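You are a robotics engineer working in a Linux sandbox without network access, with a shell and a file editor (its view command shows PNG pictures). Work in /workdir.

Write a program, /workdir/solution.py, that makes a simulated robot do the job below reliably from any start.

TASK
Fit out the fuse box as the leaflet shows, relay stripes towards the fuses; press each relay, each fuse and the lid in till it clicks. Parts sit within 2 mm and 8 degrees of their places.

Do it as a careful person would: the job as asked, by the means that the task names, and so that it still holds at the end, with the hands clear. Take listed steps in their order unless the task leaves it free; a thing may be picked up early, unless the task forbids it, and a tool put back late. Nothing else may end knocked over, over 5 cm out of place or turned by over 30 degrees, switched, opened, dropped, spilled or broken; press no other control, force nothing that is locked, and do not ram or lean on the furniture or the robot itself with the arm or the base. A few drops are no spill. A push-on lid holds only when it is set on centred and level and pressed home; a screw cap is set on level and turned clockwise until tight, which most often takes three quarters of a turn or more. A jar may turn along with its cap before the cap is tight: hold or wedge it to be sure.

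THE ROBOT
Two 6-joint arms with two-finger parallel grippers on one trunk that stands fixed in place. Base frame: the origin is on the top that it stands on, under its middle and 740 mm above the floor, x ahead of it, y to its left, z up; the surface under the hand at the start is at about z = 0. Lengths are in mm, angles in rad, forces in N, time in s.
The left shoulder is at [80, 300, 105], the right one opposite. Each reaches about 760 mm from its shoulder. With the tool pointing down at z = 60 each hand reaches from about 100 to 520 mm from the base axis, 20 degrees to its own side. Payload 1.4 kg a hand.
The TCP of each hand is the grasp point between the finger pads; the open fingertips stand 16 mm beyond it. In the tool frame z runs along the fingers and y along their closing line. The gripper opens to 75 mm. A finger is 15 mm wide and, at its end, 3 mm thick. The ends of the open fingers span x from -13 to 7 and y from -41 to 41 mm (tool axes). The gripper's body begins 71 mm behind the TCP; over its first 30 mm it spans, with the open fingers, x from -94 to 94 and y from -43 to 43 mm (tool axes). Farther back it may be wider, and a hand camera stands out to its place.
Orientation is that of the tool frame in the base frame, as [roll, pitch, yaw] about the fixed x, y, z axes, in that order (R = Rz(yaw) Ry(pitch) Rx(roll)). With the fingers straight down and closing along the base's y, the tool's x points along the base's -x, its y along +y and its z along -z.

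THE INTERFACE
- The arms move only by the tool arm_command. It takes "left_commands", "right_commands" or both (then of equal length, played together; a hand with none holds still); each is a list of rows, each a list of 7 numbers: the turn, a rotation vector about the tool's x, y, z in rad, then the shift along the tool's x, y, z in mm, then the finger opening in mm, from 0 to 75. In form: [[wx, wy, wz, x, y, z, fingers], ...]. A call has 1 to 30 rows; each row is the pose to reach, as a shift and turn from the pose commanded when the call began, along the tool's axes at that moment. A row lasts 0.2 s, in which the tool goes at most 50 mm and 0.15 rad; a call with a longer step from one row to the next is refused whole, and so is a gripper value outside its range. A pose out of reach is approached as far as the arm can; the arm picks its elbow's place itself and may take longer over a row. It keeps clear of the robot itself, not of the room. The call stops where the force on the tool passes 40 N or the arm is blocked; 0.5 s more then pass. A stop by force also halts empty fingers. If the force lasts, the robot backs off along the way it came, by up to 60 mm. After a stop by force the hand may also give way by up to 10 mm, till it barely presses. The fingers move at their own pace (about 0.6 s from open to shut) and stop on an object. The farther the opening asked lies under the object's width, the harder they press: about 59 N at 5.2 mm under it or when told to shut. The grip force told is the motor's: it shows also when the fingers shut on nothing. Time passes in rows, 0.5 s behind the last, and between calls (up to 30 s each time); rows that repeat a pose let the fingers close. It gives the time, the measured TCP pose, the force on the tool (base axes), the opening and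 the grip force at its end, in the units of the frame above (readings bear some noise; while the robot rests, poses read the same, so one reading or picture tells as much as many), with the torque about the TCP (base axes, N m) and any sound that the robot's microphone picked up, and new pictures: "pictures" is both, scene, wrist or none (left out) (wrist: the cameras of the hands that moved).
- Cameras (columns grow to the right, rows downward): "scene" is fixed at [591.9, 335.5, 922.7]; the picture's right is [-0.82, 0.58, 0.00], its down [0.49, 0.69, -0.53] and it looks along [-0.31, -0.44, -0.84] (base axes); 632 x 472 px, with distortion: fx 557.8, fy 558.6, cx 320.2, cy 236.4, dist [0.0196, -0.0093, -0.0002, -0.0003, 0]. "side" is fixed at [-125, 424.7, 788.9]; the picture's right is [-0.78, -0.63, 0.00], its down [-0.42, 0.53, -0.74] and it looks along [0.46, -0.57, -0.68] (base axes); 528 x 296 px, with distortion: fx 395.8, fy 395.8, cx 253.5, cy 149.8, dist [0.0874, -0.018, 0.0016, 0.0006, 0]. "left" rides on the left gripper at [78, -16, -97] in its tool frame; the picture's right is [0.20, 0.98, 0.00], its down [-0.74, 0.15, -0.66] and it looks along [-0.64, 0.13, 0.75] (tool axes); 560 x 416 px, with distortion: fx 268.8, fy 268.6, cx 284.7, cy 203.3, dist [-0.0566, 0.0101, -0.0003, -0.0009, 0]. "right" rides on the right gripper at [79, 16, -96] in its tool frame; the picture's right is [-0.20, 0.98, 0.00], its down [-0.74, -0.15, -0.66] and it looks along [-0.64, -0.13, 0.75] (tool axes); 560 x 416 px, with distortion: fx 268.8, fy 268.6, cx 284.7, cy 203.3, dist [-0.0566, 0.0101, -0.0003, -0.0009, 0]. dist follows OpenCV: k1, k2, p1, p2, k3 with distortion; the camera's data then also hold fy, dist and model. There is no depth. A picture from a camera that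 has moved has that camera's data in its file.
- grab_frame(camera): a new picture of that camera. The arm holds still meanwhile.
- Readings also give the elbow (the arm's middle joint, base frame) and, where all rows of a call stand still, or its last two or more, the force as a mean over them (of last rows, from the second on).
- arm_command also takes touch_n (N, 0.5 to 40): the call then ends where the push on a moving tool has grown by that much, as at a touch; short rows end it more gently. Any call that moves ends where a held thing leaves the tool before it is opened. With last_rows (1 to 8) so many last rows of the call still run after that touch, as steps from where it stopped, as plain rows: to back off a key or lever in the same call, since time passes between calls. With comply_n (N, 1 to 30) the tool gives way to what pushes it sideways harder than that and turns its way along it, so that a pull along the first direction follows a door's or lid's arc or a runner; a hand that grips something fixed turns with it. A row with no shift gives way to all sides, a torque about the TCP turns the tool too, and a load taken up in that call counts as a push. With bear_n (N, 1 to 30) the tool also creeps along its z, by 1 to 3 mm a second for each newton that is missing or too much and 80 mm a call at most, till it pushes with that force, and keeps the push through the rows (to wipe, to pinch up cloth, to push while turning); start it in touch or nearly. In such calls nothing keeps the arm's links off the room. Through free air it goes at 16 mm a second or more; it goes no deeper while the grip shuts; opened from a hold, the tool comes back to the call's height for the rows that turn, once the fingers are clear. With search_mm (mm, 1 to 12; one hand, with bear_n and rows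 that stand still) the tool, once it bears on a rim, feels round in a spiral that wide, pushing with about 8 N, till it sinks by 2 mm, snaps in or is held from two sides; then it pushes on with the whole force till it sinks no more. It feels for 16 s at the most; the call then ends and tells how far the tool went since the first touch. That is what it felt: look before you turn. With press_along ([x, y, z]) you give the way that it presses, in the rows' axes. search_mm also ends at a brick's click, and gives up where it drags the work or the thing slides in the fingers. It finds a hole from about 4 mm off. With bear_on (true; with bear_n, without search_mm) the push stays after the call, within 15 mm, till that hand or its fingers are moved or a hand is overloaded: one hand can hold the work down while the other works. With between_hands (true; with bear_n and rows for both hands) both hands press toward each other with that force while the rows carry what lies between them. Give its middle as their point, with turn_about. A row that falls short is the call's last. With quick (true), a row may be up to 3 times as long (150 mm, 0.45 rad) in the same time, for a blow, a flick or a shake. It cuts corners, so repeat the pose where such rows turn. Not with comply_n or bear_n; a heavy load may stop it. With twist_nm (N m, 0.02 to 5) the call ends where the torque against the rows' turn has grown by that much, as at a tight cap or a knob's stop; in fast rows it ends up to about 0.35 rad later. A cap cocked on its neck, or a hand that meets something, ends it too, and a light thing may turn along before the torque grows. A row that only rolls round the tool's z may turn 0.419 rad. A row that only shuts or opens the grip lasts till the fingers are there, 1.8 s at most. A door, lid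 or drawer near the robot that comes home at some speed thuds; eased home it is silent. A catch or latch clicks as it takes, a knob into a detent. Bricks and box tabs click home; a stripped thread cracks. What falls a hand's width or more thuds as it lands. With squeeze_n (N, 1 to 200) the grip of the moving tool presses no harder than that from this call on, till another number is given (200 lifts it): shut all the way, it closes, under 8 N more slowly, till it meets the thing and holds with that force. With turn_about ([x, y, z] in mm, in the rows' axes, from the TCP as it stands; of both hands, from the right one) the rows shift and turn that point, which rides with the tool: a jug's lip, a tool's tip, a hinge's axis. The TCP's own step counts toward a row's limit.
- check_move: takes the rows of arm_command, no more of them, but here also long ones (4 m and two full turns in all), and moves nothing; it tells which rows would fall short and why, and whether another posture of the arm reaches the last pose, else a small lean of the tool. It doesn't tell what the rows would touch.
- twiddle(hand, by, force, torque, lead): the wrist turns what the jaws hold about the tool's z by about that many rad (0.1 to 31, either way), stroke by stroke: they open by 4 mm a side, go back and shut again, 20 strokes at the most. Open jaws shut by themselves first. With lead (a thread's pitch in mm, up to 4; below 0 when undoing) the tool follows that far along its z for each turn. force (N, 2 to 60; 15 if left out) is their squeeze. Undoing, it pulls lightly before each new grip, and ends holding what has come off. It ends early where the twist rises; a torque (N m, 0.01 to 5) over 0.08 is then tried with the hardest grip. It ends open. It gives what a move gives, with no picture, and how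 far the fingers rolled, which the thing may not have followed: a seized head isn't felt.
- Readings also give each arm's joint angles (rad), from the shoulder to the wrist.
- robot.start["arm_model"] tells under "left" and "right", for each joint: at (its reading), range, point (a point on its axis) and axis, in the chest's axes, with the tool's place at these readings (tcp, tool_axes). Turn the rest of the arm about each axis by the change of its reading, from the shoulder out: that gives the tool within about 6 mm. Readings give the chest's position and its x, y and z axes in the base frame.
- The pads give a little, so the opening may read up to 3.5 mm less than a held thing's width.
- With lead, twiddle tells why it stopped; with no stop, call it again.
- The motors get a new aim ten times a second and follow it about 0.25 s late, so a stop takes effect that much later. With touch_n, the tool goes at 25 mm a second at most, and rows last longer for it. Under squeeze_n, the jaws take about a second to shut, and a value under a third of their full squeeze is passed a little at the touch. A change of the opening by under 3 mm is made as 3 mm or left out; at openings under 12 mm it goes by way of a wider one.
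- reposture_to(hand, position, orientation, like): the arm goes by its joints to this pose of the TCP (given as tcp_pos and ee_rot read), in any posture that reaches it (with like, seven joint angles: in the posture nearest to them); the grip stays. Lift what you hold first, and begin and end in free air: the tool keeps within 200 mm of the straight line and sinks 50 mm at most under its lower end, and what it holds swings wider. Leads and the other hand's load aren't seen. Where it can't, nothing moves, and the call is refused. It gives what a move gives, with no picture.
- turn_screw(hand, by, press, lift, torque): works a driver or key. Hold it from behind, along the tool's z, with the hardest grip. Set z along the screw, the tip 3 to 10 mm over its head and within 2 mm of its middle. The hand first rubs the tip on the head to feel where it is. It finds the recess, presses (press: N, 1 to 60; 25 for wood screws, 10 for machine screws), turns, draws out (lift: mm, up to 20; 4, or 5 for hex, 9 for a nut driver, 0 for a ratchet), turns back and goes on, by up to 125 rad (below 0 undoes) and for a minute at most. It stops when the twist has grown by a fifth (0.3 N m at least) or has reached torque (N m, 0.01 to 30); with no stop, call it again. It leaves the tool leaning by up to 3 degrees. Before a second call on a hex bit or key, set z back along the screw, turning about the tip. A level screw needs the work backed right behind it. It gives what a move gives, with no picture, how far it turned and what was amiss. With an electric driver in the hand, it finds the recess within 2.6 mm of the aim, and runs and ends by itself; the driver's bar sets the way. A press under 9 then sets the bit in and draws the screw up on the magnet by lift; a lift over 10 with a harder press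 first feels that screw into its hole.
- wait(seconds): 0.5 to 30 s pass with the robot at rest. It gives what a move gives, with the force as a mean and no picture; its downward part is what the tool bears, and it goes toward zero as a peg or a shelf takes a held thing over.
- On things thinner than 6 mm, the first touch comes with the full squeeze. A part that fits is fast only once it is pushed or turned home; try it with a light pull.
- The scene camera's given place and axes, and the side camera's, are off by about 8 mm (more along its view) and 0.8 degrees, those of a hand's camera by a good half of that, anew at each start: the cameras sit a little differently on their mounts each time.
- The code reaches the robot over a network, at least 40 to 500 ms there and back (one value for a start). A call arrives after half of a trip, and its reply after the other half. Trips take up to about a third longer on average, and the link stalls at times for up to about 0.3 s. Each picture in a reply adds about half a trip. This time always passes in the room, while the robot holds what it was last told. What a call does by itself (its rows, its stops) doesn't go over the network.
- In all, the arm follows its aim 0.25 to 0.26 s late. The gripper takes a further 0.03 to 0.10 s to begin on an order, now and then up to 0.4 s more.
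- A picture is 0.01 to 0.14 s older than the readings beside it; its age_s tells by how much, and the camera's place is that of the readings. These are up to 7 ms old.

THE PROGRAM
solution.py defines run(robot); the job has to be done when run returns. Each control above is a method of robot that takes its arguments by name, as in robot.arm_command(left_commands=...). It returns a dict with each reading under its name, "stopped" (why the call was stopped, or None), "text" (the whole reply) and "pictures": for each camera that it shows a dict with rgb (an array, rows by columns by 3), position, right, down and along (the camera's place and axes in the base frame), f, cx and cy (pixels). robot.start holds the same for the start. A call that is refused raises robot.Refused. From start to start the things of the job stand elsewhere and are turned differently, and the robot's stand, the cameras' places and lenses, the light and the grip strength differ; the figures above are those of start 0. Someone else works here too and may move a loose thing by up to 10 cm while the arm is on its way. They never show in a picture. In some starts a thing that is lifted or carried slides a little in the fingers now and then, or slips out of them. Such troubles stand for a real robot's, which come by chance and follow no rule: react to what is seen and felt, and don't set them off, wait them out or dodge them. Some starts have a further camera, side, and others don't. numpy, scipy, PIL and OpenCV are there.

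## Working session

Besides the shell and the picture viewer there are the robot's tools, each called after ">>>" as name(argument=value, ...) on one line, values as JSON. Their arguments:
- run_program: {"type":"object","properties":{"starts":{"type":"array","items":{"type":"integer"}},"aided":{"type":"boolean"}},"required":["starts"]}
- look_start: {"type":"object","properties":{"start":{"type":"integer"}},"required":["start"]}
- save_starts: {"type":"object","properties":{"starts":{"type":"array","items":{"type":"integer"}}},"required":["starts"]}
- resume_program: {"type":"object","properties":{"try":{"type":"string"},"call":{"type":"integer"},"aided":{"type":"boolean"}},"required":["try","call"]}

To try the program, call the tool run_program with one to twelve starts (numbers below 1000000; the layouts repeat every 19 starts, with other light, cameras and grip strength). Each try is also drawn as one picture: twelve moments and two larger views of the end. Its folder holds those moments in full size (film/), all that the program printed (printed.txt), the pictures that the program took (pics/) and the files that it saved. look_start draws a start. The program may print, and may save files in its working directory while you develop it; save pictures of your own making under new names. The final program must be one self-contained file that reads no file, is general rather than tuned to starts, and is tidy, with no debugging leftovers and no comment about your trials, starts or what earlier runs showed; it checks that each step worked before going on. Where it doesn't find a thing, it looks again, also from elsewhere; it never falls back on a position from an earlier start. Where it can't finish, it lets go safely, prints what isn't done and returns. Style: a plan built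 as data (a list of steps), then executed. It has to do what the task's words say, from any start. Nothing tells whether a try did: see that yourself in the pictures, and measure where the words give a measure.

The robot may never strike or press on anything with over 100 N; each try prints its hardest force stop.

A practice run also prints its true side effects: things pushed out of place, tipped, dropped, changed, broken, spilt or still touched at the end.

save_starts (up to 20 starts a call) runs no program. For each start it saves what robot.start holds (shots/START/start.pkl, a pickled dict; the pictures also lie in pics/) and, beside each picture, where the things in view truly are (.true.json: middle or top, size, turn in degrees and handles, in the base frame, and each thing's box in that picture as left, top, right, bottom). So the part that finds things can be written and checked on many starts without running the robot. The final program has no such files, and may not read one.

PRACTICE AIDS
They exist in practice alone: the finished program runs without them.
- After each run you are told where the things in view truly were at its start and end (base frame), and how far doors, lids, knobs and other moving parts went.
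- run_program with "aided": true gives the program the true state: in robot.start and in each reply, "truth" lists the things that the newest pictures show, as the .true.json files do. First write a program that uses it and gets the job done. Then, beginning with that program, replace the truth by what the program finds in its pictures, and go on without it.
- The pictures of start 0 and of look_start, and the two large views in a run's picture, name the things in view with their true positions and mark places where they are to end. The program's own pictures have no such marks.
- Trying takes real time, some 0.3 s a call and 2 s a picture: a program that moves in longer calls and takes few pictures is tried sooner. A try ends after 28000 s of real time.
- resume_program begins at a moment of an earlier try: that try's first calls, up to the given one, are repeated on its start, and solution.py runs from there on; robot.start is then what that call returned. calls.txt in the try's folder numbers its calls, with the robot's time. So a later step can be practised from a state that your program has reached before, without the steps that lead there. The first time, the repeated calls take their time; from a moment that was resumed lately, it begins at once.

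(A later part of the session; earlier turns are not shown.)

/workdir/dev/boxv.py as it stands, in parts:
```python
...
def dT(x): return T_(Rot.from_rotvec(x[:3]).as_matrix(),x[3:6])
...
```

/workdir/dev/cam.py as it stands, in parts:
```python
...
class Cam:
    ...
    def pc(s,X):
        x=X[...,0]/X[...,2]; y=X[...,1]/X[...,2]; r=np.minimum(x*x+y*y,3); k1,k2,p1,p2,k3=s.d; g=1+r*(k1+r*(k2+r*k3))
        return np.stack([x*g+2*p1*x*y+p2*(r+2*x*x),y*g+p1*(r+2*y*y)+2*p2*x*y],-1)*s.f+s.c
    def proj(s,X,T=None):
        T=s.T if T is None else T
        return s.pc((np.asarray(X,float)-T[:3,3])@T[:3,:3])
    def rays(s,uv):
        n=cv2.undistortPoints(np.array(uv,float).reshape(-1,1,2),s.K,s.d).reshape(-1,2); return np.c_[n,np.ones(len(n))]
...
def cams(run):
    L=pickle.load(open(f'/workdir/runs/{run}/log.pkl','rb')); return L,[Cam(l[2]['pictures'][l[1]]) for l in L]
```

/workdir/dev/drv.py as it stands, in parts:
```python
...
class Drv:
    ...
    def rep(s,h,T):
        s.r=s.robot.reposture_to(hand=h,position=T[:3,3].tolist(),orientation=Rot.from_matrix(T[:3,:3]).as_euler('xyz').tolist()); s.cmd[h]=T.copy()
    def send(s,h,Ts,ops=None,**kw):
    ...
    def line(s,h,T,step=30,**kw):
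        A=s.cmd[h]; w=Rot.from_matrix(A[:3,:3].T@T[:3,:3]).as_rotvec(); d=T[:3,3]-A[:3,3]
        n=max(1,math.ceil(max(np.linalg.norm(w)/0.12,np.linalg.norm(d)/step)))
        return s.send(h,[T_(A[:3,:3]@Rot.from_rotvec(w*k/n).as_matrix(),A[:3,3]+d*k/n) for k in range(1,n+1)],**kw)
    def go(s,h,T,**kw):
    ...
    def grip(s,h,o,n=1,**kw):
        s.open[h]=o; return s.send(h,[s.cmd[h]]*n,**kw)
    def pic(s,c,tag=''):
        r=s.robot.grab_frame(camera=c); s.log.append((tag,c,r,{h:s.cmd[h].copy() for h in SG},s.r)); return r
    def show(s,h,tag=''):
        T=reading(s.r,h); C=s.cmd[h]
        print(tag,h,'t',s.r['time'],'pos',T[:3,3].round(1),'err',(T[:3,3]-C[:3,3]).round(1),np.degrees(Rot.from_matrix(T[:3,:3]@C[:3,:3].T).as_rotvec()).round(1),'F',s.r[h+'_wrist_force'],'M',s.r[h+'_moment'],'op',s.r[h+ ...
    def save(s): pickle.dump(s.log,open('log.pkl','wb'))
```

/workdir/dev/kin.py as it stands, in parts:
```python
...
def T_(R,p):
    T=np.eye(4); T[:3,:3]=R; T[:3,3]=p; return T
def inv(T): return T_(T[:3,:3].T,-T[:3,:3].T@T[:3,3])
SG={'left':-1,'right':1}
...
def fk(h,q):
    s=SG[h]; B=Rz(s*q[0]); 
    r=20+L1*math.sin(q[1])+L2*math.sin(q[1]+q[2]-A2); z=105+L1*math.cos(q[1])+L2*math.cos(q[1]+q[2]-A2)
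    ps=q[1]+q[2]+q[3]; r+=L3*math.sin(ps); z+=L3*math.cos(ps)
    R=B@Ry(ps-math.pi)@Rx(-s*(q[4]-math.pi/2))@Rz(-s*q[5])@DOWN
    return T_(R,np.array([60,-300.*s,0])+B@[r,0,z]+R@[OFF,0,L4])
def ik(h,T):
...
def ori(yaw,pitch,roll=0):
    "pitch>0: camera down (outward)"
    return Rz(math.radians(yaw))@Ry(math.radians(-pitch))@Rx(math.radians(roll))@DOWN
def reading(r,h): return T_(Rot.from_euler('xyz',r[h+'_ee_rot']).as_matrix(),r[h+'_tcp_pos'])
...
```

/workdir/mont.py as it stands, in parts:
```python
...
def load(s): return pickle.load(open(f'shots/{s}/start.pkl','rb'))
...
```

```bash
cd /workdir
cat > t.py <<'E'
import sys; sys.path.insert(0,'dev')
from cam import *
np.set_printoptions(precision=2,suppress=True,linewidth=170)
for run in ('005_start3','005_start4'):
  L,C=cams(run)
  for h in ('right','left'):
    D=[l for l in L if l[1]==h]
    Q=np.array([ik(h,l[3][h]) for l in D]); R=np.array([ik(h,reading(l[4],h)) for l in D])
    d=np.diff(Q,axis=0); e=np.degrees(R-Q)[1:]
    print(run,h)
    print(' + ',np.array([[e[d[:,j]>.03,j].mean(),e[d[:,j]>.03,j].std()] for j in range(6)]).T.ravel())
    print(' - ',np.array([[e[d[:,j]<-.03,j].mean(),e[d[:,j]<-.03,j].std()] for j in range(6)]).T.ravel())
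E
python3 t.py
cat > solution.py <<'E'
import sys; sys.path.insert(0,'/workdir/dev')
from drv import *
np.set_printoptions(precision=2,suppress=True,linewidth=170)
def run(robot):
    d=Drv(robot); h='right'
    d.rep('right',T_(ori(0,10),[380,-300,150])); d.rep('left',T_(ori(0,10),[380,300,150]))
    T=T_(ori(30,10),[350,-100,130]); d.go(h,T); q0=ik(h,T)
    def st(tag): print(tag,d.r['time'],np.degrees(ik(h,d.cmd[h])-q0),np.degrees(ik(h,reading(d.r,h))-q0),(reading(d.r,h)[:3,3]-T[:3,3]),d.r[h+'_wrist_force'])
    st('arr')
    for k in range(3): d.r=robot.wait(seconds=1); st('wait')
    for a in list(np.arange(.1,1.01,.15))+list(np.arange(.85,-1,-.15)):
        d.send(h,[fk(h,q0+np.radians(a))]); st('step')
    d.send(h,[T]); st('back')
    for k in range(3): d.send(h,[T]*3); st('hold')
    h='left'
    d.go(h,T_(ori(0,10),[330,300,160]))
    d.go('right',T_(ori(0,10),[330,-60,160]))
    d.grip(h,75,3)
    d.go(h,T_(ori(-90,41),[330,45,215])); d.pic(h,'hand')
    d.grip('right',0,3); d.pic(h,'hand')
    d.go('right',T_(ori(90,0),[330,-40,150])); d.pic(h,'hand')
    d.grip('right',30,3); d.pic(h,'hand')
    d.grip('right',75,3); d.pic(h,'hand')
    d.save()
E
```

```text
005_start3 right
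 +  [-0.09 -0.25 -0.3  -0.09 -0.22 -0.14  0.13  0.23  0.22  0.24  0.15  0.22]
 -  [0.14 0.31 0.19 0.2  0.23 0.24 0.17 0.12 0.33 0.14 0.1  0.18]
005_start3 left
 +  [-0.15 -0.26 -0.08 -0.06 -0.25 -0.25  0.1   0.13  0.23  0.3   0.17  0.18]
 -  [0.05 0.26 0.17 0.09 0.23 0.18 0.13 0.18 0.26 0.22 0.12 0.14]
005_start4 right
 +  [-0.16 -0.12 -0.18 -0.13 -0.25 -0.28  0.12  0.19  0.17  0.2   0.13  0.17]
 -  [0.13 0.24 0.13 0.18 0.2  0.18 0.1  0.15 0.27 0.2  0.13 0.22]
005_start4 left
 +  [-0.17 -0.28 -0.   -0.08 -0.3  -0.25  0.07  0.13  0.2   0.23  0.1   0.14]
 -  [0.08 0.21 0.23 0.1  0.24 0.17 0.1  0.11 0.34 0.32 0.11 0.17]
```

>>> run_program(starts=[3])

```text
start 3: the program ran to its end; ended at 46 s after 42 calls; force stops 0; side effects: none; picture: runs/007_start3/film.png
truly, at the start (base frame, mm): fuse box middle [310.0, -40.0, 25.0], turned -90.0 degrees; red fuse middle [165.0, 37.0, 4.0], turned 107.0 degrees; yellow fuse middle [272.0, 366.0, 4.0], turned 89.0 degrees; green fuse middle [462.0, 20.0, 4.0], turned 24.0 degrees; blue fuse middle [170.0, 380.0, 4.0], turned 174.0 degrees; yellow fuse middle [342.0, 396.0, 4.0], turned 48.0 degrees; orange fuse middle [324.0, 262.0, 24.0], turned 90.0 degrees; green fuse middle [324.0, 217.0, 24.0], turned 90.0 degrees; red fuse middle [534.0, 325.0, 4.0], turned -63.0 degrees; grey relay middle [387.0, 272.0, 28.0], turned 90.0 degrees; white relay middle [387.0, 208.0, 28.0], turned 90.0 degrees; grey relay middle [497.0, 203.0, 14.0], turned 96.0 degrees; teal relay middle [498.0, 104.0, 14.0], turned 22.0 degrees; clear lid middle [312.0, -367.0, 40.0], turned 142.0 degrees; fuse and relay board middle [354.0, 240.0, 10.0], turned -90.0 degrees; lid board middle [348.0, -324.0, 5.0], turned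 -90.0 degrees
truly, at the end (base frame, mm): fuse box middle [310.0, -40.0, 25.0], turned -90.0 degrees; red fuse middle [165.0, 37.0, 4.0], turned 107.0 degrees; yellow fuse middle [272.0, 366.0, 4.0], turned 89.0 degrees; green fuse middle [462.0, 20.0, 4.0], turned 24.0 degrees; blue fuse middle [170.0, 380.0, 4.0], turned 174.0 degrees; yellow fuse middle [342.0, 396.0, 4.0], turned 48.0 degrees; orange fuse middle [324.0, 262.0, 24.0], turned 90.0 degrees; green fuse middle [324.0, 217.0, 24.0], turned 90.0 degrees; red fuse middle [534.0, 325.0, 4.0], turned -63.0 degrees; grey relay middle [387.0, 272.0, 28.0], turned 90.0 degrees; white relay middle [387.0, 208.0, 28.0], turned 90.0 degrees; grey relay middle [497.0, 203.0, 14.0], turned 96.0 degrees; teal relay middle [498.0, 104.0, 14.0], turned 22.0 degrees; clear lid middle [312.0, -367.0, 40.0], turned 142.0 degrees; fuse and relay board middle [354.0, 240.0, 10.0], turned -90.0 degrees; fuse box leaflet middle [630.0, -40.0, 133.0], turned -90.0 degrees
-0.01 -0.07] [-0.4 -0.9 -1. ] [-4.0, -2.3, -1.6]
step 11.8 [0.4 0.4 0.4 0.4 0.4 0.4] [0.23 0.42 0.18 0.65 0.24 0.13] [-3.2 -1.2 -3.2] [1.6, 0.3, 0.7]
step 12.7 [0.55 0.55 0.55 0.55 0.55 0.55] [0.4  0.49 0.21 0.62 0.32 0.3 ] [-3.7 -0.4 -3.7] [0.2, -0.8, -0.1]
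step 13.8 [0.7 0.7 0.7 0.7 0.7 0.7] [0.73 0.52 0.74 0.62 0.76 0.47] [-5.9 -0.9 -6.1] [-4.8, -4.5, -2.7]
step 14.6 [0.85 0.85 0.85 0.85 0.85 0.85] [0.64 0.54 0.76 0.74 0.6  0.66] [-6.4 -1.2 -6.3] [-0.5, 0.7, 0.3]
step 15.5 [1. 1. 1. 1. 1. 1.] [0.72 0.86 0.68 1.13 0.65 0.63] [-7.6 -1.7 -7.7] [0.4, -1.5, 0.0]
step 16.4 [0.85 0.85 0.85 0.85 0.85 0.85] [0.68 0.85 0.72 1.11 0.65 0.59] [-7.5 -1.9 -7.8] [-1.2, -0.2, 0.1]
step 17.3 [0.7 0.7 0.7 0.7 0.7 0.7] [0.53 0.91 0.46 1.06 0.55 0.56] [-6.1 -1.7 -7.1] [-1.7, -0.4, -0.8]
step 18.2 [0.55 0.55 0.55 0.55 0.55 0.55] [0.54 0.87 0.28 0.95 0.64 0.56] [-5.  -1.2 -6.1] [5.4, 3.3, 2.0]
step 19.1 [0.4 0.4 0.4 0.4 0.4 0.4] [0.6  0.55 0.45 0.47 0.7  0.61] [-4.1 -0.3 -5.1] [0.1, 1.1, 0.0]
step 20.0 [0.25 0.25 0.25 0.25 0.25 0.25] [0.38 0.52 0.1  0.54 0.48 0.51] [-2.8 -0.3 -3.4] [3.3, 3.0, 1.9]
step 20.9 [0.1 0.1 0.1 0.1 0.1 0.1] [ 0.25  0.51 -0.12  0.53  0.33  0.48] [-1.8 -0.1 -2.4] [-0.9, -0.3, -0.5]
step 21.8 [-0.05 -0.05 -0.05 -0.05 -0.05 -0.05] [ 0.03  0.32 -0.13  0.12 -0.03  0.15] [-0.1  0.4 -1.3] [1.4, 1.4, 0.2]
step 22.9 [-0.2 -0.2 -0.2 -0.2 -0.2 -0.2] [ 0.07 -0.08 -0.03 -0.26  0.03  0.18] [0.7 1.1 0.6] [0.8, 1.3, 0.7]
step 23.8 [-0.35 -0.35 -0.35 -0.35 -0.35 -0.35] [ 0.05 -0.09 -0.22 -0.06  0.02  0.16] [0.7 0.9 1.5] [-0.9, -0.4, -1.7]
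step 24.7 [-0.5 -0.5 -0.5 -0.5 -0.5 -0.5] [-0.34 -0.2  -0.37 -0.34 -0.32 -0.06] [3.  0.6 2.8] [-3.7, -1.5, -2.2]
step 25.5 [-0.65 -0.65 -0.65 -0.65 -0.65 -0.65] [-0.42 -0.43 -0.47 -0.53 -0.35 -0.43] [4.3 0.6 4.6] [-0.4, 0.8, -0.7]
step 26.4 [-0.8 -0.8 -0.8 -0.8 -0.8 -0.8] [-0.61 -0.56 -0.61 -0.75 -0.74 -0.51] [5.5 1.3 6. ] [-4.4, -2.7, -4.1]
step 27.3 [-0.95 -0.95 -0.95 -0.95 -0.95 -0.95] [-0.73 -0.75 -0.74 -1.05 -0.68 -0.47] [7.4 1.5 7.8] [-0.1, 0.0, -0.3]
back 28.3 [0. 0. 0. 0. 0. 0.] [-0.25 -0.43  0.47 -0.27 -0.26 -0.08] [-0.3 -1.2  0.4] [-5.6, -4.3, -3.5]
hold 29.6 [0. 0. 0. 0. 0. 0.] [-0.25 -0.42  0.51 -0.19 -0.22 -0.13] [-0.6 -1.6  0.2] [-0.9, -1.0, -0.7]
hold 30.8 [0. 0. 0. 0. 0. 0.] [-0.25 -0.42  0.49 -0.17 -0.22 -0.13] [-0.6 -1.6  0.3] [-0.4, -1.0, -0.5]
hold 32.1 [0. 0. 0. 0. 0. 0.] [-0.24 -0.41  0.47 -0.16 -0.22 -0.12] [-0.6 -1.5  0.3] [-1.0, -1.7, -0.4]
UNREACH right [330. -40. 150.] [ 0.84  0.57  0.99  1.58  1.57 -0.73]
```

```bash
cd /workdir; head -8 runs/007_start3/printed.txt; python3 - <<'E'
import sys; sys.path.insert(0,'dev')
from cam import *
L,C=cams('007_start3')
ims=[]
for i in (0,1):
    c=C[i]; T=inv(reading(L[i][4],'right'))@c.T
    yy=(37.5,0)[i]
    x,z=np.meshgrid(np.arange(-130,110,.25),np.arange(-170,40,.25)); uv=c.proj(np.stack([x,0*x+yy,z],-1),T).astype(np.float32)
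    im=cv2.remap(c.rgb,uv[...,0],uv[...,1],cv2.INTER_CUBIC)[...,::-1]; im=(255*(im/255.)**.5).astype(np.uint8)
    for a in range(-120,110,20): cv2.line(im,((a+130)*4,0),((a+130)*4,840),(0,255,255) if a else (0,0,255))
    for a in range(-160,40,20): cv2.line(im,(0,(a+170)*4),(960,(a+170)*4),(0,255,255) if a else (0,0,255))
    ims.append(im); print(T[:3,3])
cv2.imwrite('v/a.png',np.hstack(ims))
E
```

```text
arr 4.1 [ 0.  0.  0.  0.  0. -0.] [-0.12  0.06 -0.12  0.42 -0.25 -0.11] [-1.  -0.8  0.2] [-0.3, -1.3, -0.9]
wait 5.8 [ 0.  0.  0.  0.  0. -0.] [-0.11  0.08 -0.16  0.45 -0.25 -0.1 ] [-1.  -0.7  0.3] [-0.4, -1.1, -0.4]
wait 7.5 [ 0.  0.  0.  0.  0. -0.] [-0.08  0.11 -0.33  0.46 -0.24 -0.07] [-0.6 -0.2  0.8] [-4.5, -2.7, -2.6]
wait 9.1 [ 0.  0.  0.  0.  0. -0.] [-0.12  0.13 -0.35  0.46 -0.24 -0.11] [-0.4 -0.4  0.8] [-2.0, -0.6, -0.9]
step 10.0 [0.1 0.1 0.1 0.1 0.1 0.1] [-0.09  0.2  -0.48  0.34 -0.23 -0.09] [0.4 0.3 0.9] [0.1, -0.1, 0.8]
step 10.9 [0.25 0.25 0.25 0.25 0.25 0.25] [-0.08  0.22 -0.06  0.27 -0.01 -0.07] [-0.4 -0.9 -1. ] [-4.0, -2.3, -1.6]
step 11.8 [0.4 0.4 0.4 0.4 0.4 0.4] [0.23 0.42 0.18 0.65 0.24 0.13] [-3.2 -1.2 -3.2] [1.6, 0.3, 0.7]
step 12.7 [0.55 0.55 0.55 0.55 0.55 0.55] [0.4  0.49 0.21 0.62 0.32 0.3 ] [-3.7 -0.4 -3.7] [0.2, -0.8, -0.1]
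[  1.55423531 226.60375568 -77.35083879]
[  1.43554783 226.64863789 -77.72711333]
```

View /workdir/v/a.png

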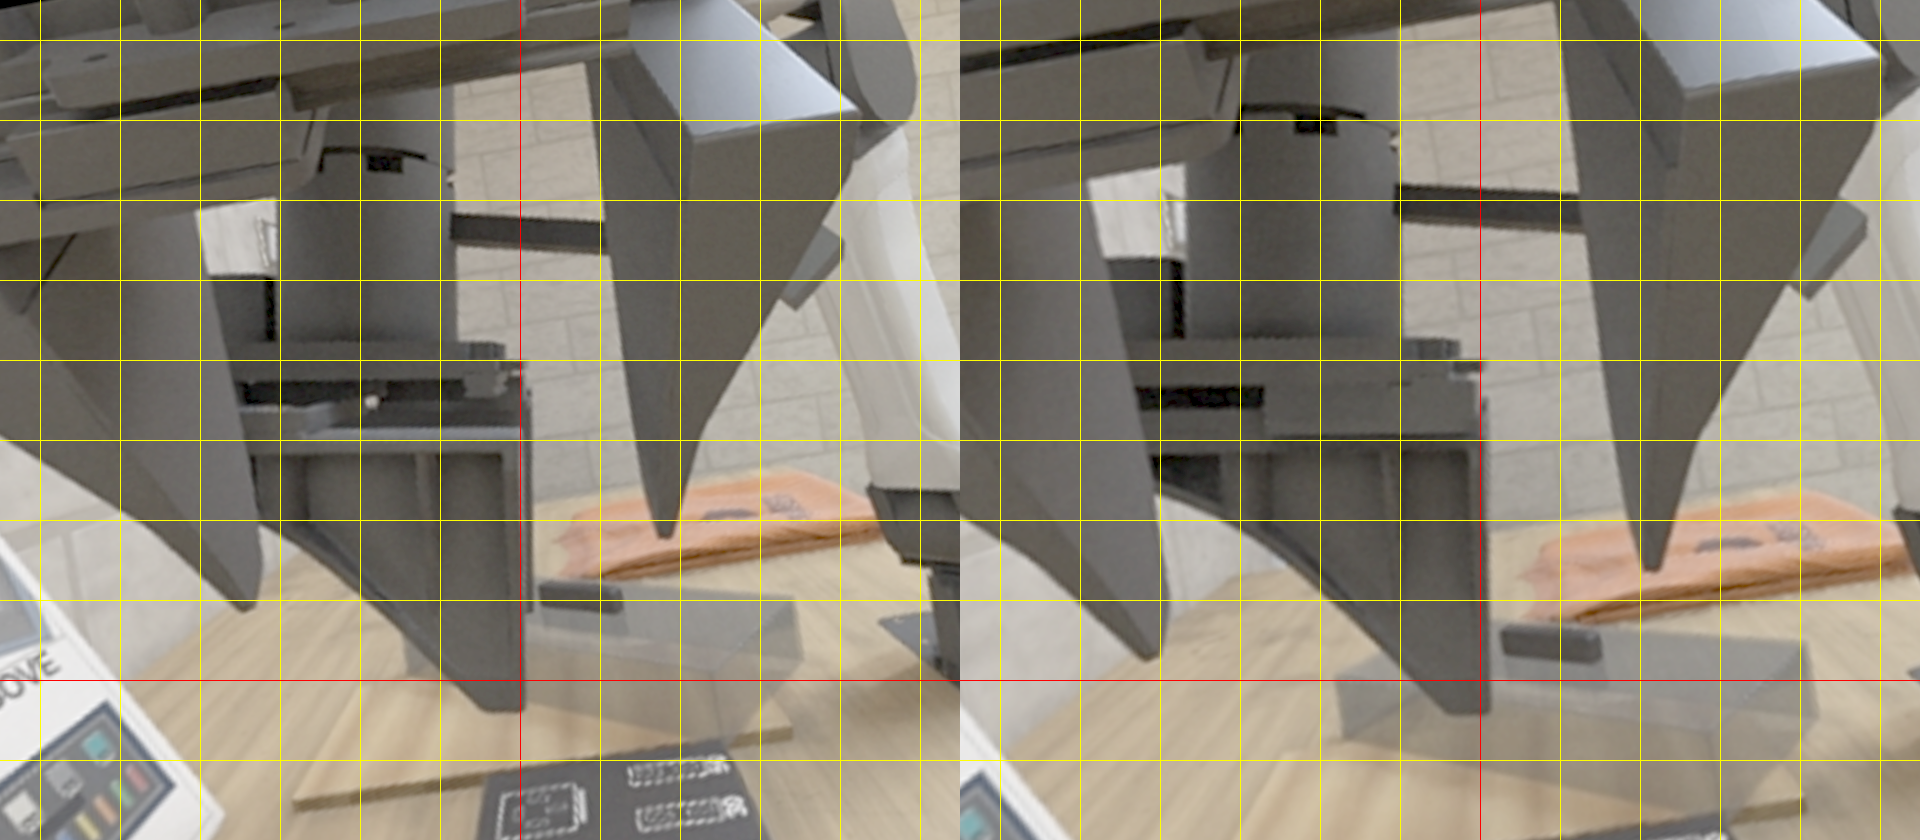

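```bash
cd /workdir; python3 - <<'E'
import sys; sys.path.insert(0,'dev')
from cam import *
np.set_printoptions(precision=2,suppress=True,linewidth=170)
rows=[]
for h in SG:
  ims=[]; M=[]
  for s in range(19):
    d=pickle.load(open(f'shots/{s}/start.pkl','rb')); c=Cam(d['pictures'][h]); T=inv(reading(d,h))@c.T; M.append(np.r_[T[:3,3],np.degrees(Rot.from_matrix(T[:3,:3]).as_rotvec()),c.f,c.c,c.d[:2]])
    if s<8:
        im=cv2.resize((255*(c.rgb[110:260,130:430,::-1]/255.)**.7).astype(np.uint8),None,fx=1.5,fy=1.5,interpolation=cv2.INTER_CUBIC)
        for y in (-37.5,37.5):
            for x,z in ((2,16),(-9,16),(2,-10)):
                u=(c.proj([x,y,z],T)-[130,110]+.5)*1.5-.5; cv2.circle(im,tuple(np.int32(u.round())),2,(0,0,255),-1)
        ims.append(im)
  print(np.mean(M,0),np.std(M,0)); rows+=[np.hstack(ims[:4]),np.hstack(ims[4:])]
cv2.imwrite('v/a.png',np.vstack(rows))
E
```

```text
[ 78.08 -16.14 -96.32 -34.35 -27.97  74.71 268.8  268.6  284.7  203.3   -0.06   0.01] [0.79 0.67 0.35 0.06 0.07 0.06 0.   0.   0.   0.   0.   0.  ]
[ 78.23  16.3  -96.19 -29.5  -36.25  96.8  268.8  268.6  284.7  203.3   -0.06   0.01] [0.38 0.41 0.19 0.07 0.06 0.06 0.   0.   0.   0.   0.   0.  ]
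```

View /workdir/v/a.png

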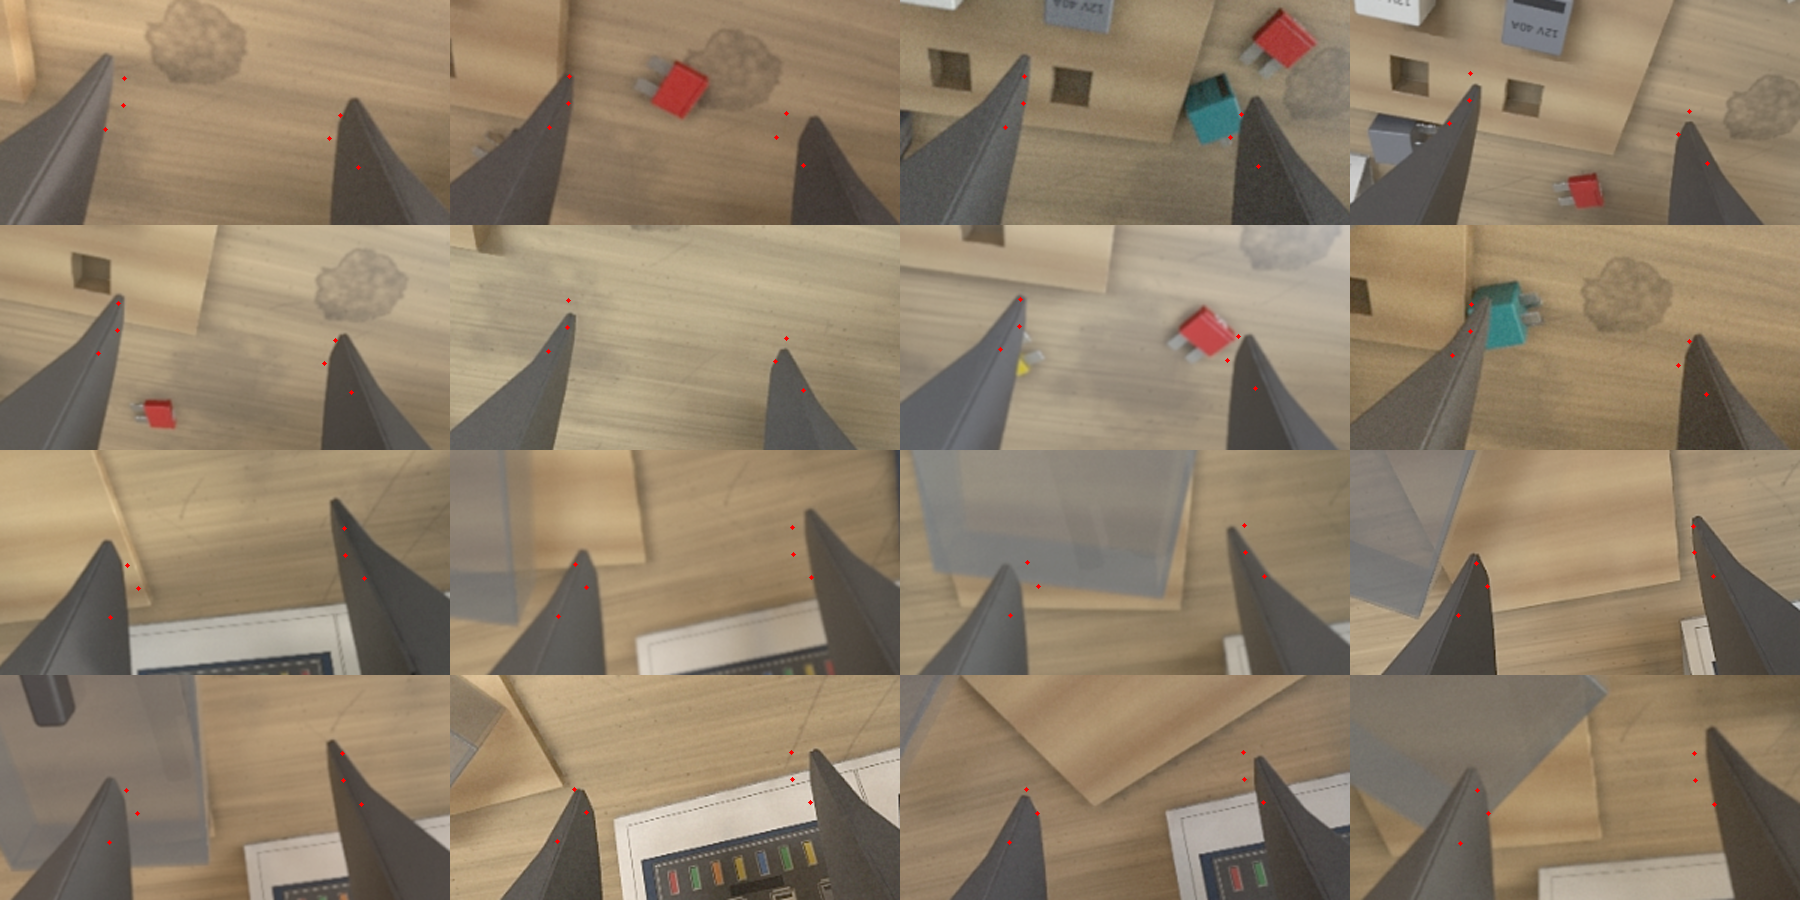

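```bash
cd /workdir; cat > solution.py <<'E'
import sys; sys.path.insert(0,'/workdir/dev')
from drv import *
def run(robot):
    d=Drv(robot)
    d.rep('right',T_(ori(0,10),[380,-300,150])); d.rep('left',T_(ori(0,10),[380,300,150]))
    d.go('left',T_(ori(-60,-25),[230,330,110]))
    d.go('right',T_(ori(-90,-25),[250,-590,105]))
    for h in SG:
        for o in (75,55,30,9,0):
            d.grip(h,o,4); d.pic(h,o)
    d.save()
E
```

```text
(no output)
```

>>> run_program(starts=[3])

```text
start 3: the program ran to its end; ended at 24 s after 23 calls; force stops 0; side effects: none; picture: runs/008_start3/film.png
truly, at the start (base frame, mm): fuse box middle [310.0, -40.0, 25.0], turned -90.0 degrees; red fuse middle [165.0, 37.0, 4.0], turned 107.0 degrees; yellow fuse middle [272.0, 366.0, 4.0], turned 89.0 degrees; green fuse middle [462.0, 20.0, 4.0], turned 24.0 degrees; blue fuse middle [170.0, 380.0, 4.0], turned 174.0 degrees; yellow fuse middle [342.0, 396.0, 4.0], turned 48.0 degrees; orange fuse middle [324.0, 262.0, 24.0], turned 90.0 degrees; green fuse middle [324.0, 217.0, 24.0], turned 90.0 degrees; red fuse middle [534.0, 325.0, 4.0], turned -63.0 degrees; grey relay middle [387.0, 272.0, 28.0], turned 90.0 degrees; white relay middle [387.0, 208.0, 28.0], turned 90.0 degrees; grey relay middle [497.0, 203.0, 14.0], turned 96.0 degrees; teal relay middle [498.0, 104.0, 14.0], turned 22.0 degrees; clear lid middle [312.0, -367.0, 40.0], turned 142.0 degrees; fuse and relay board middle [354.0, 240.0, 10.0], turned -90.0 degrees; lid board middle [348.0, -324.0, 5.0], turned -90.0 degrees
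truly, at the end (base frame, mm): fuse box middle [310.0, -40.0, 25.0], turned -90.0 degrees; red fuse middle [165.0, 37.0, 4.0], turned 107.0 degrees; yellow fuse middle [272.0, 366.0, 4.0], turned 89.0 degrees; green fuse middle [462.0, 20.0, 4.0], turned 24.0 degrees; blue fuse middle [170.0, 380.0, 4.0], turned 174.0 degrees; yellow fuse middle [342.0, 396.0, 4.0], turned 48.0 degrees; orange fuse middle [324.0, 262.0, 24.0], turned 90.0 degrees; green fuse middle [324.0, 217.0, 24.0], turned 90.0 degrees; red fuse middle [534.0, 325.0, 4.0], turned -63.0 degrees; grey relay middle [387.0, 272.0, 28.0], turned 90.0 degrees; white relay middle [387.0, 208.0, 28.0], turned 90.0 degrees; grey relay middle [497.0, 203.0, 14.0], turned 96.0 degrees; teal relay middle [498.0, 104.0, 14.0], turned 22.0 degrees; clear lid middle [312.0, -367.0, 40.0], turned 142.0 degrees; lid board middle [348.0, -324.0, 5.0], turned -90.0 degrees; fuse and relay board middle [354.0, 240.0, 10.0], turned -90.0 degrees
UNREACH right [ 250. -590.  105.] [-1.12750196  0.86645542  0.82783167  1.84598377  1.38852019  0.40637247]
```

```bash
cd /workdir; python3 - <<'E'
import sys; sys.path.insert(0,'dev')
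from cam import *
L,C=cams('008_start3')
print([l[4][l[1]+'_opening'] for l in L])
def cr(c,x0,y0,w,h,k):
    im=cv2.resize((255*(c.rgb[y0:y0+h,x0:x0+w,::-1]/255.)**.6).astype(np.uint8),None,fx=k,fy=k,interpolation=cv2.INTER_CUBIC)
    for a in range(x0,x0+w,10): cv2.line(im,((a-x0)*k+k//2,0),((a-x0)*k+k//2,14 if a%50==0 else 6),(0,0,255))
    for a in range(y0,y0+h,10): cv2.line(im,(0,(a-y0)*k+k//2),(14 if a%50==0 else 6,(a-y0)*k+k//2),(0,0,255))
    return im
cv2.imwrite('v/a.png',np.vstack([cr(C[0],100,150,380,140,5),np.hstack([cr(C[2],200,150,190,120,5),cr(C[3],200,150,190,120,5)])]))
E
```

```text
[74.9, 55.1, 29.9, 9.9, 0.0, 74.9, 55.1, 29.9, 9.9, 0.0]
```

View /workdir/v/a.png

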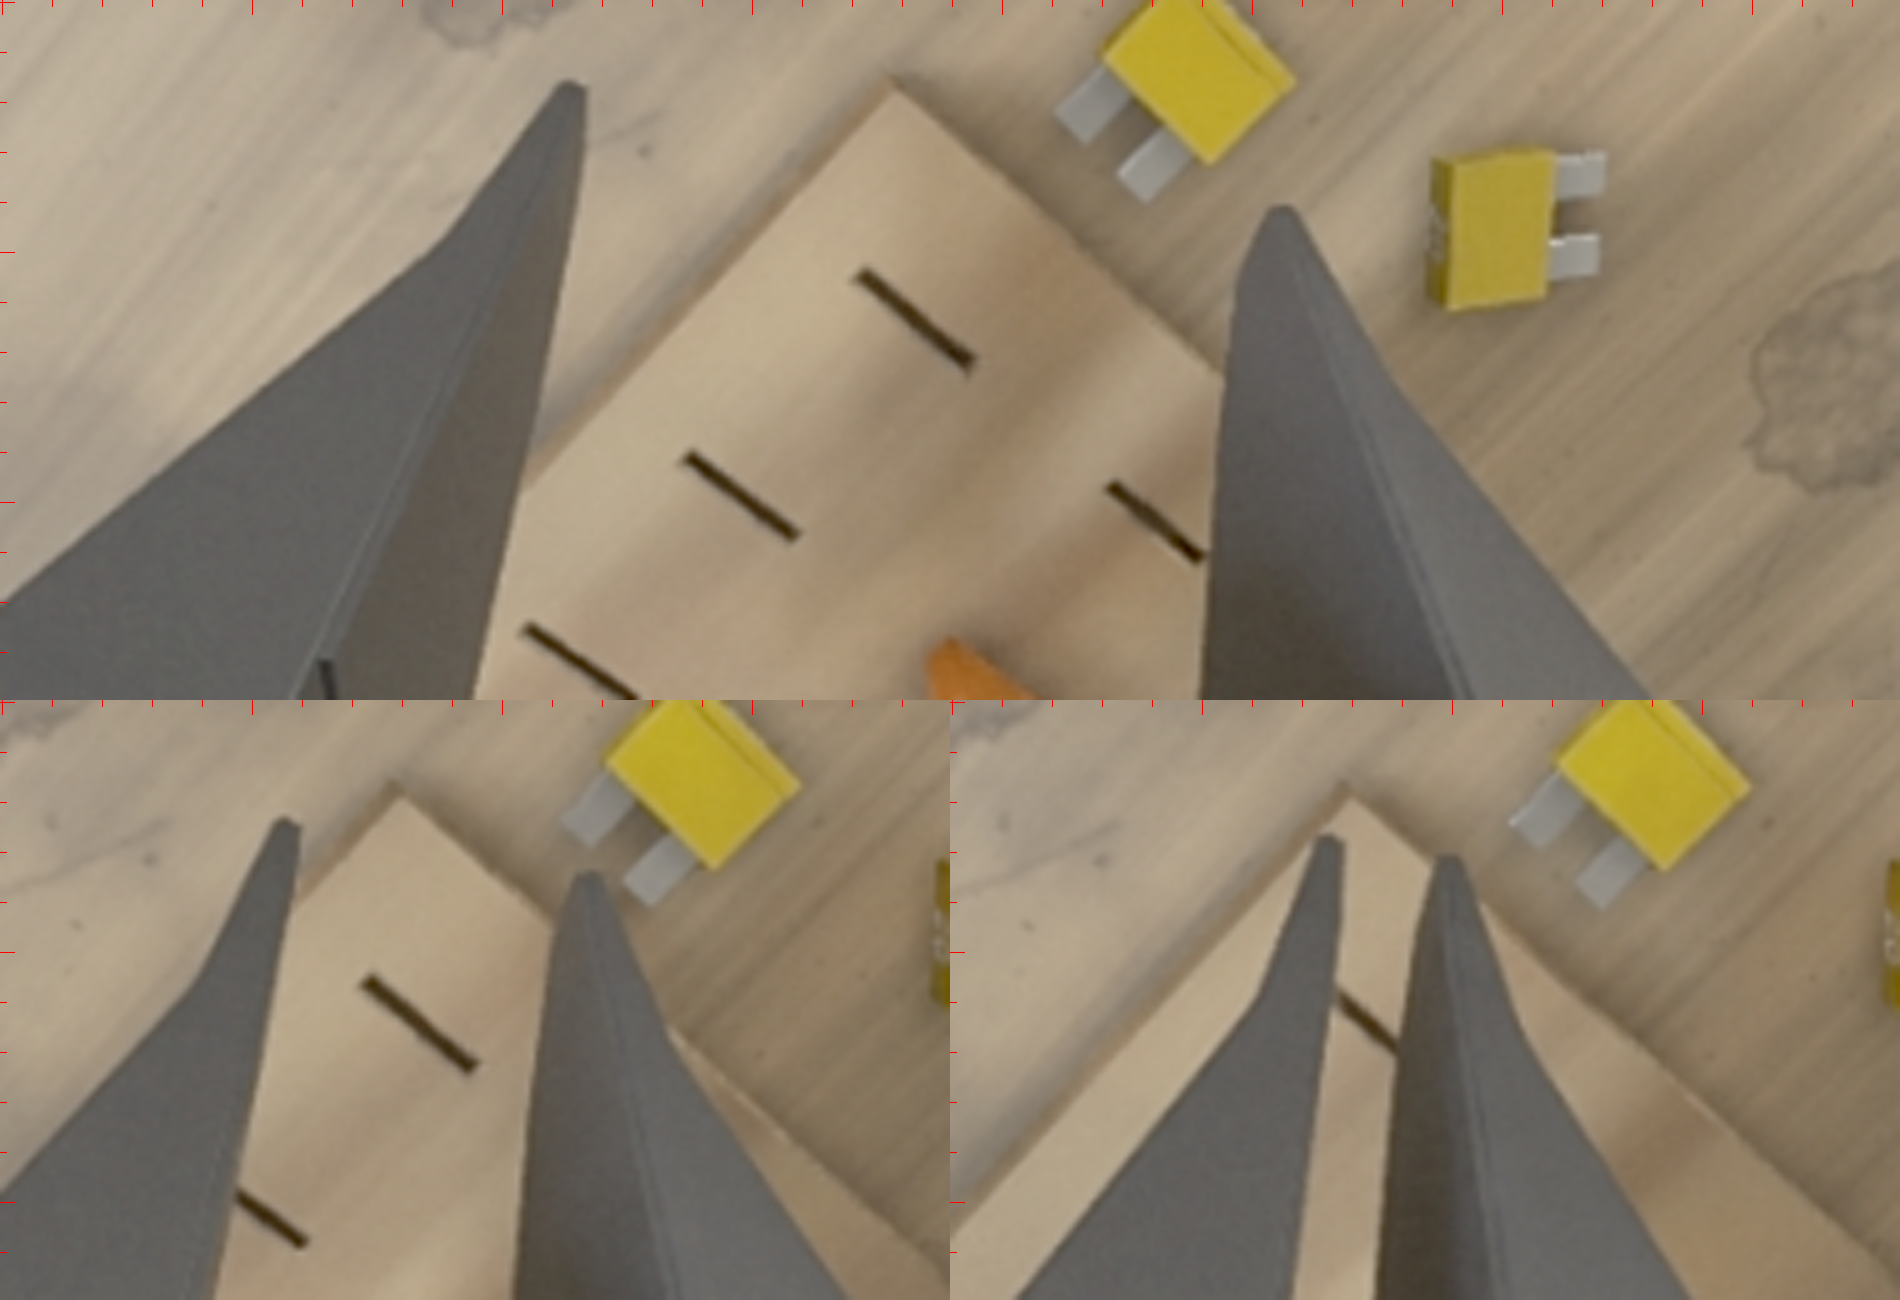

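```bash
cd /workdir; cat > dev/fing.py <<'E'
from boxv import *
FP=dict(xa=5.,za=16.,tb=2.5,xc=-5.,xd=-40.,gd=0.,te=9.,ze=-8.,tf=28.,xe=5.,xf=5.,ga=0.)
def finger_pts(p,op):
    A=(p['xa'],p['ga'],p['za']);B=(p['xa'],p['tb'],p['za']);C=(p['xc'],p['ga'],p['za']);D=(p['xd'],p['gd'],-20);E=(p['xe'],p['te'],p['ze']);F=(p['xf'],p['tf'],-38)
    P=[];Dd=[]
    for s in (-1,1):
        for a,b,ts in ((A,B,(.4,.5,.6)),(C,A,(.3,.5,.7)),(D,C,np.linspace(0,.92,12)),(B,E,np.linspace(.12,.85,8)),(E,F,np.linspace(.15,1,10))):
            a=(np.array(a)+[0,op/2,0])*[1,s,1]; b=(np.array(b)+[0,op/2,0])*[1,s,1]
            for t in ts: P.append(a+(b-a)*t); Dd.append(s*(b-a)/np.linalg.norm(b-a))
    return np.array(P),np.array(Dd)
def profiles(c,g,T,P,D,s):
    u=c.proj(P,T); t=c.proj(P+D*0.3,T)-u; t/=np.linalg.norm(t,axis=1)[:,None]; n=np.c_[t[:,1],-t[:,0]]
    uv=(u[:,None]+n[:,None]*s[None,:,None])
    return u,n,cv2.remap(g,uv[...,0].astype(np.float32),uv[...,1].astype(np.float32),cv2.INTER_CUBIC)
def steps(c,g,T,P,D,w):
    s=np.arange(-w-1.5,w+1.51,.25); u,n,pr=profiles(c,g,T,P,D,s)
    r=pr[:,8:]-pr[:,:-8]; k=np.clip(r.argmax(1),2,r.shape[1]-3); i=np.arange(len(k)); a,b,cc=r[i,k-2],r[i,k],r[i,k+2]
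    off=s[4:-4][k]+np.clip(0.25*(a-cc)/np.minimum(a-2*b+cc,-1e-6),-.5,.5)
    return u+n*off[:,None],n,b>8
def fgray(c): 
    a=c.rgb.astype(np.float32); return cv2.GaussianBlur(a[...,0]*1.0+a[...,1]*.3-a[...,2]*.3,(0,0),.6)
def facq(c,T,op):
    P,D=finger_pts(FP,op); g=cv2.GaussianBlur(fgray(c),(0,0),1.2); gx=cv2.Sobel(g,-1,1,0)/8; gy=cv2.Sobel(g,-1,0,1)/8
    u,n,_=profiles(c,g,T,P,D,np.zeros(1))
    sh=np.stack(np.meshgrid(np.arange(-11,11.1,.75),np.arange(-11,11.1,.75),np.arange(-14,14.1,2)),-1).reshape(-1,3)
    X=((P-T[:3,3])@T[:3,:3])[None]-sh[:,None]; uv=c.pc(X).astype(np.float32)
    v=cv2.remap(gx,uv[...,0],uv[...,1],1)*n[:,0]+cv2.remap(gy,uv[...,0],uv[...,1],1)*n[:,1]
    return T@T_(np.eye(3),sh[np.clip(v,0,8).sum(1).argmax()])
CAMN={'left':T_(Rot.from_rotvec(np.radians([-34.35,-27.97,74.71])).as_matrix(),[78.1,-16.2,-96.25]),'right':T_(Rot.from_rotvec(np.radians([-29.5,-36.25,96.8])).as_matrix(),[78.1,16.2,-96.25])}
E
cat > t.py <<'E'
import sys; sys.path.insert(0,'dev')
from fing import *
from scipy.sparse import lil_matrix
np.set_printoptions(precision=2,suppress=True,linewidth=170)
V=[]
for h in SG:
    for s in range(19):
        d=pickle.load(open(f'shots/{s}/start.pkl','rb')); V.append([h,s,Cam(d['pictures'][h]),75.])
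L,C=cams('008_start3')
V+=[[l[1],3,c,l[4][l[1]+'_opening']] for l,c in zip(L,C) if 1<l[0]<70]
keys=['tb','xc','xd','gd','te','ze','tf','xe','xf','ga','xa','za']; ids=sorted({(v[0],v[1]) for v in V}); G_=[fgray(v[2]) for v in V]
X={}
for v in V:
    if v[3]==75: X[v[0],v[1]]=np.r_[0,0,0,(inv(CAMN[v[0]])@facq(v[2],CAMN[v[0]],75))[:3,3]]
for w in (6,4,2.5,1.5,1.5):
    obs=[steps(v[2],g,CAMN[v[0]]@dT(X[v[0],v[1]]),*finger_pts(FP,v[3]),w) for v,g in zip(V,G_)]
    def f(x):
        p=dict(zip(keys,x)); xs=x[len(keys):].reshape(-1,6); pts={o:finger_pts(p,o)[0] for o in {v[3] for v in V}}
        r=[((v[2].proj(pts[v[3]],CAMN[v[0]]@dT(xs[ids.index((v[0],v[1]))]))-m)*n).sum(1)*ok for v,(m,n,ok) in zip(V,obs)]
        return np.r_[np.concatenate(r),(xs/[.006,.006,.006,3,3,4]).ravel()*.15,(p['xe']-p['xa'])*.3,(p['xf']-p['xa'])*.3]
    x0=np.r_[[FP[k] for k in keys],np.ravel([X[i] for i in ids])]
    r=least_squares(f,x0,loss='soft_l1',f_scale=w/6,x_scale='jac',max_nfev=12)
    FP.update(dict(zip(keys,r.x))); X=dict(zip(ids,r.x[len(keys):].reshape(-1,6)))
    print({k:round(float(v),2) for k,v in FP.items()},np.median(abs(r.fun)))
A=np.array(list(X.values()))*[57.3,57.3,57.3,1,1,1]; print(A.mean(0),A.std(0)); print(A[[0,3,4,19,22,23]])
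n=len(finger_pts(FP,75)[0]); R=r.fun[:n*len(V)].reshape(len(V),n); print(np.median(R,0)); print((abs(R)<.5).mean(1)); print(np.median(R[38:41],0))
E
time python3 t.py
```

```text
{'xa': 5.3, 'za': 17.1, 'tb': 2.57, 'xc': -7.18, 'xd': -37.25, 'gd': 0.72, 'te': 8.76, 'ze': -15.0, 'tf': 35.43, 'xe': 5.42, 'xf': -2.51, 'ga': -0.19} 0.2076108752417518
{'xa': 5.76, 'za': 16.15, 'tb': 2.69, 'xc': -6.62, 'xd': -36.52, 'gd': 0.85, 'te': 8.56, 'ze': -17.84, 'tf': 44.25, 'xe': 6.3, 'xf': -10.74, 'ga': -0.1} 0.1979868979488833
{'xa': 6.9, 'za': 10.85, 'tb': 2.6, 'xc': -5.37, 'xd': -32.64, 'gd': 1.03, 'te': 9.2, 'ze': -22.69, 'tf': 43.41, 'xe': 6.61, 'xf': -12.85, 'ga': -0.13} 0.19852965261686661
{'xa': 6.43, 'za': 12.25, 'tb': 2.68, 'xc': -5.72, 'xd': -34.23, 'gd': 1.08, 'te': 9.09, 'ze': -21.98, 'tf': 41.27, 'xe': 6.67, 'xf': -11.26, 'ga': -0.03} 0.18500043421683746
{'xa': 6.3, 'za': 12.35, 'tb': 2.71, 'xc': -5.91, 'xd': -34.35, 'gd': 1.12, 'te': 8.93, 'ze': -21.67, 'tf': 34.76, 'xe': 6.77, 'xf': -6.64, 'ga': 0.01} 0.1728156664785534
[ 0.09 -0.02  0.02 -0.03  1.94 -4.46] [0.62 0.6  0.32 3.98 3.67 4.96]
[[  1.17   0.79   0.32  -1.84   6.43   6.24]
 [ -0.5   -0.46  -0.33   0.86  -3.79 -13.89]
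 [ -0.1    0.16  -0.11  -0.42   1.16  -6.57]
 [  0.85  -1.77  -0.45   8.71   9.54  -3.4 ]
 [ -0.59   0.67  -0.16  -2.36   1.69  -8.13]
 [ -0.18  -0.21  -0.52   5.07   3.07  -8.32]]
[ 0.12 -0.04 -0.18  0.05  0.02  0.04  0.4   0.25  0.12  0.01 -0.07 -0.21 -0.32 -0.3  -0.22 -0.08  0.04  0.25 -0.2  -0.12 -0.    0.05  0.15  0.18  0.25 -0.59 -0.28  0.04
  0.    0.   -0.02  0.    0.    0.    0.    0.    0.16 -0.06 -0.19  0.11  0.07  0.06  0.25  0.13  0.11  0.05 -0.06 -0.19 -0.26 -0.34 -0.18 -0.03  0.16  0.35 -0.05 -0.03
  0.03  0.13  0.16  0.24  0.31 -0.44 -0.5   0.    0.    0.    0.    0.    0.    0.    0.    0.  ]
[0.78 0.81 0.85 0.83 0.88 0.82 0.79 0.86 0.85 0.83 0.82 0.79 0.78 0.79 0.81 0.86 0.82 0.83 0.85 0.79 0.75 0.85 0.85 0.85 0.81 0.83 0.79 0.67 0.86 0.88 0.85 0.88 0.88
 0.75 0.83 0.61 0.83 0.83 0.79 0.89 0.81 0.81 0.81 0.69]
[ 0.2   0.02 -0.08 -0.39 -0.56 -0.13  0.31  0.18 -0.03  0.    0.   -0.21 -0.32 -0.55 -0.47 -0.23  0.   -0.45 -0.22 -0.38 -0.23 -0.2   0.03  0.02 -0.05 -0.91  1.8   0.
  0.    0.    0.    0.    0.    0.    0.    0.    0.07 -0.03 -0.07 -0.2  -0.05  0.02  0.54  0.32  0.2   0.01 -0.05 -0.21 -0.35 -0.39 -0.39 -0.09  0.09  0.27 -0.03 -0.04
 -0.08 -0.11 -0.24 -0.08 -0.1  -1.1  -0.84  0.04  1.26  0.49  0.    0.    0.    0.    0.    0.  ]
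real	0m40.946s
user	0m49.693s
sys	0m0.557s
```

```bash
cd /workdir; python3 - <<'E'
import sys; sys.path.insert(0,'dev')
from fing import *
np.set_printoptions(precision=2,suppress=True,linewidth=170)
L,C=cams('008_start3'); c=C[0]
T=CAMN['left']@dT(np.r_[np.radians([-.5,-.46,-.33]),.86,-3.79,-13.89])
for uv in ((212,166),(188,197),(150,228),(100,270),(358,191),(380,228),(430,290)):
    d=T[:3,:3]@c.rays([uv])[0]; print(uv,T[:3,3]+d*(6.3-T[0,3])/d[0])
print(T[:3,3])
E
```

```text
(212, 166) [  6.3  -40.16  11.95]
(188, 197) [  6.3  -45.22 -14.19]
(150, 228) [  6.3  -54.05 -34.82]
(100, 270) [  6.3  -62.58 -55.41]
(358, 191) [ 6.3  39.95 12.14]
(380, 228) [  6.3   45.81 -14.9 ]
(430, 290) [  6.3   59.45 -46.96]
[  90.01  -17.79 -104.24]
```

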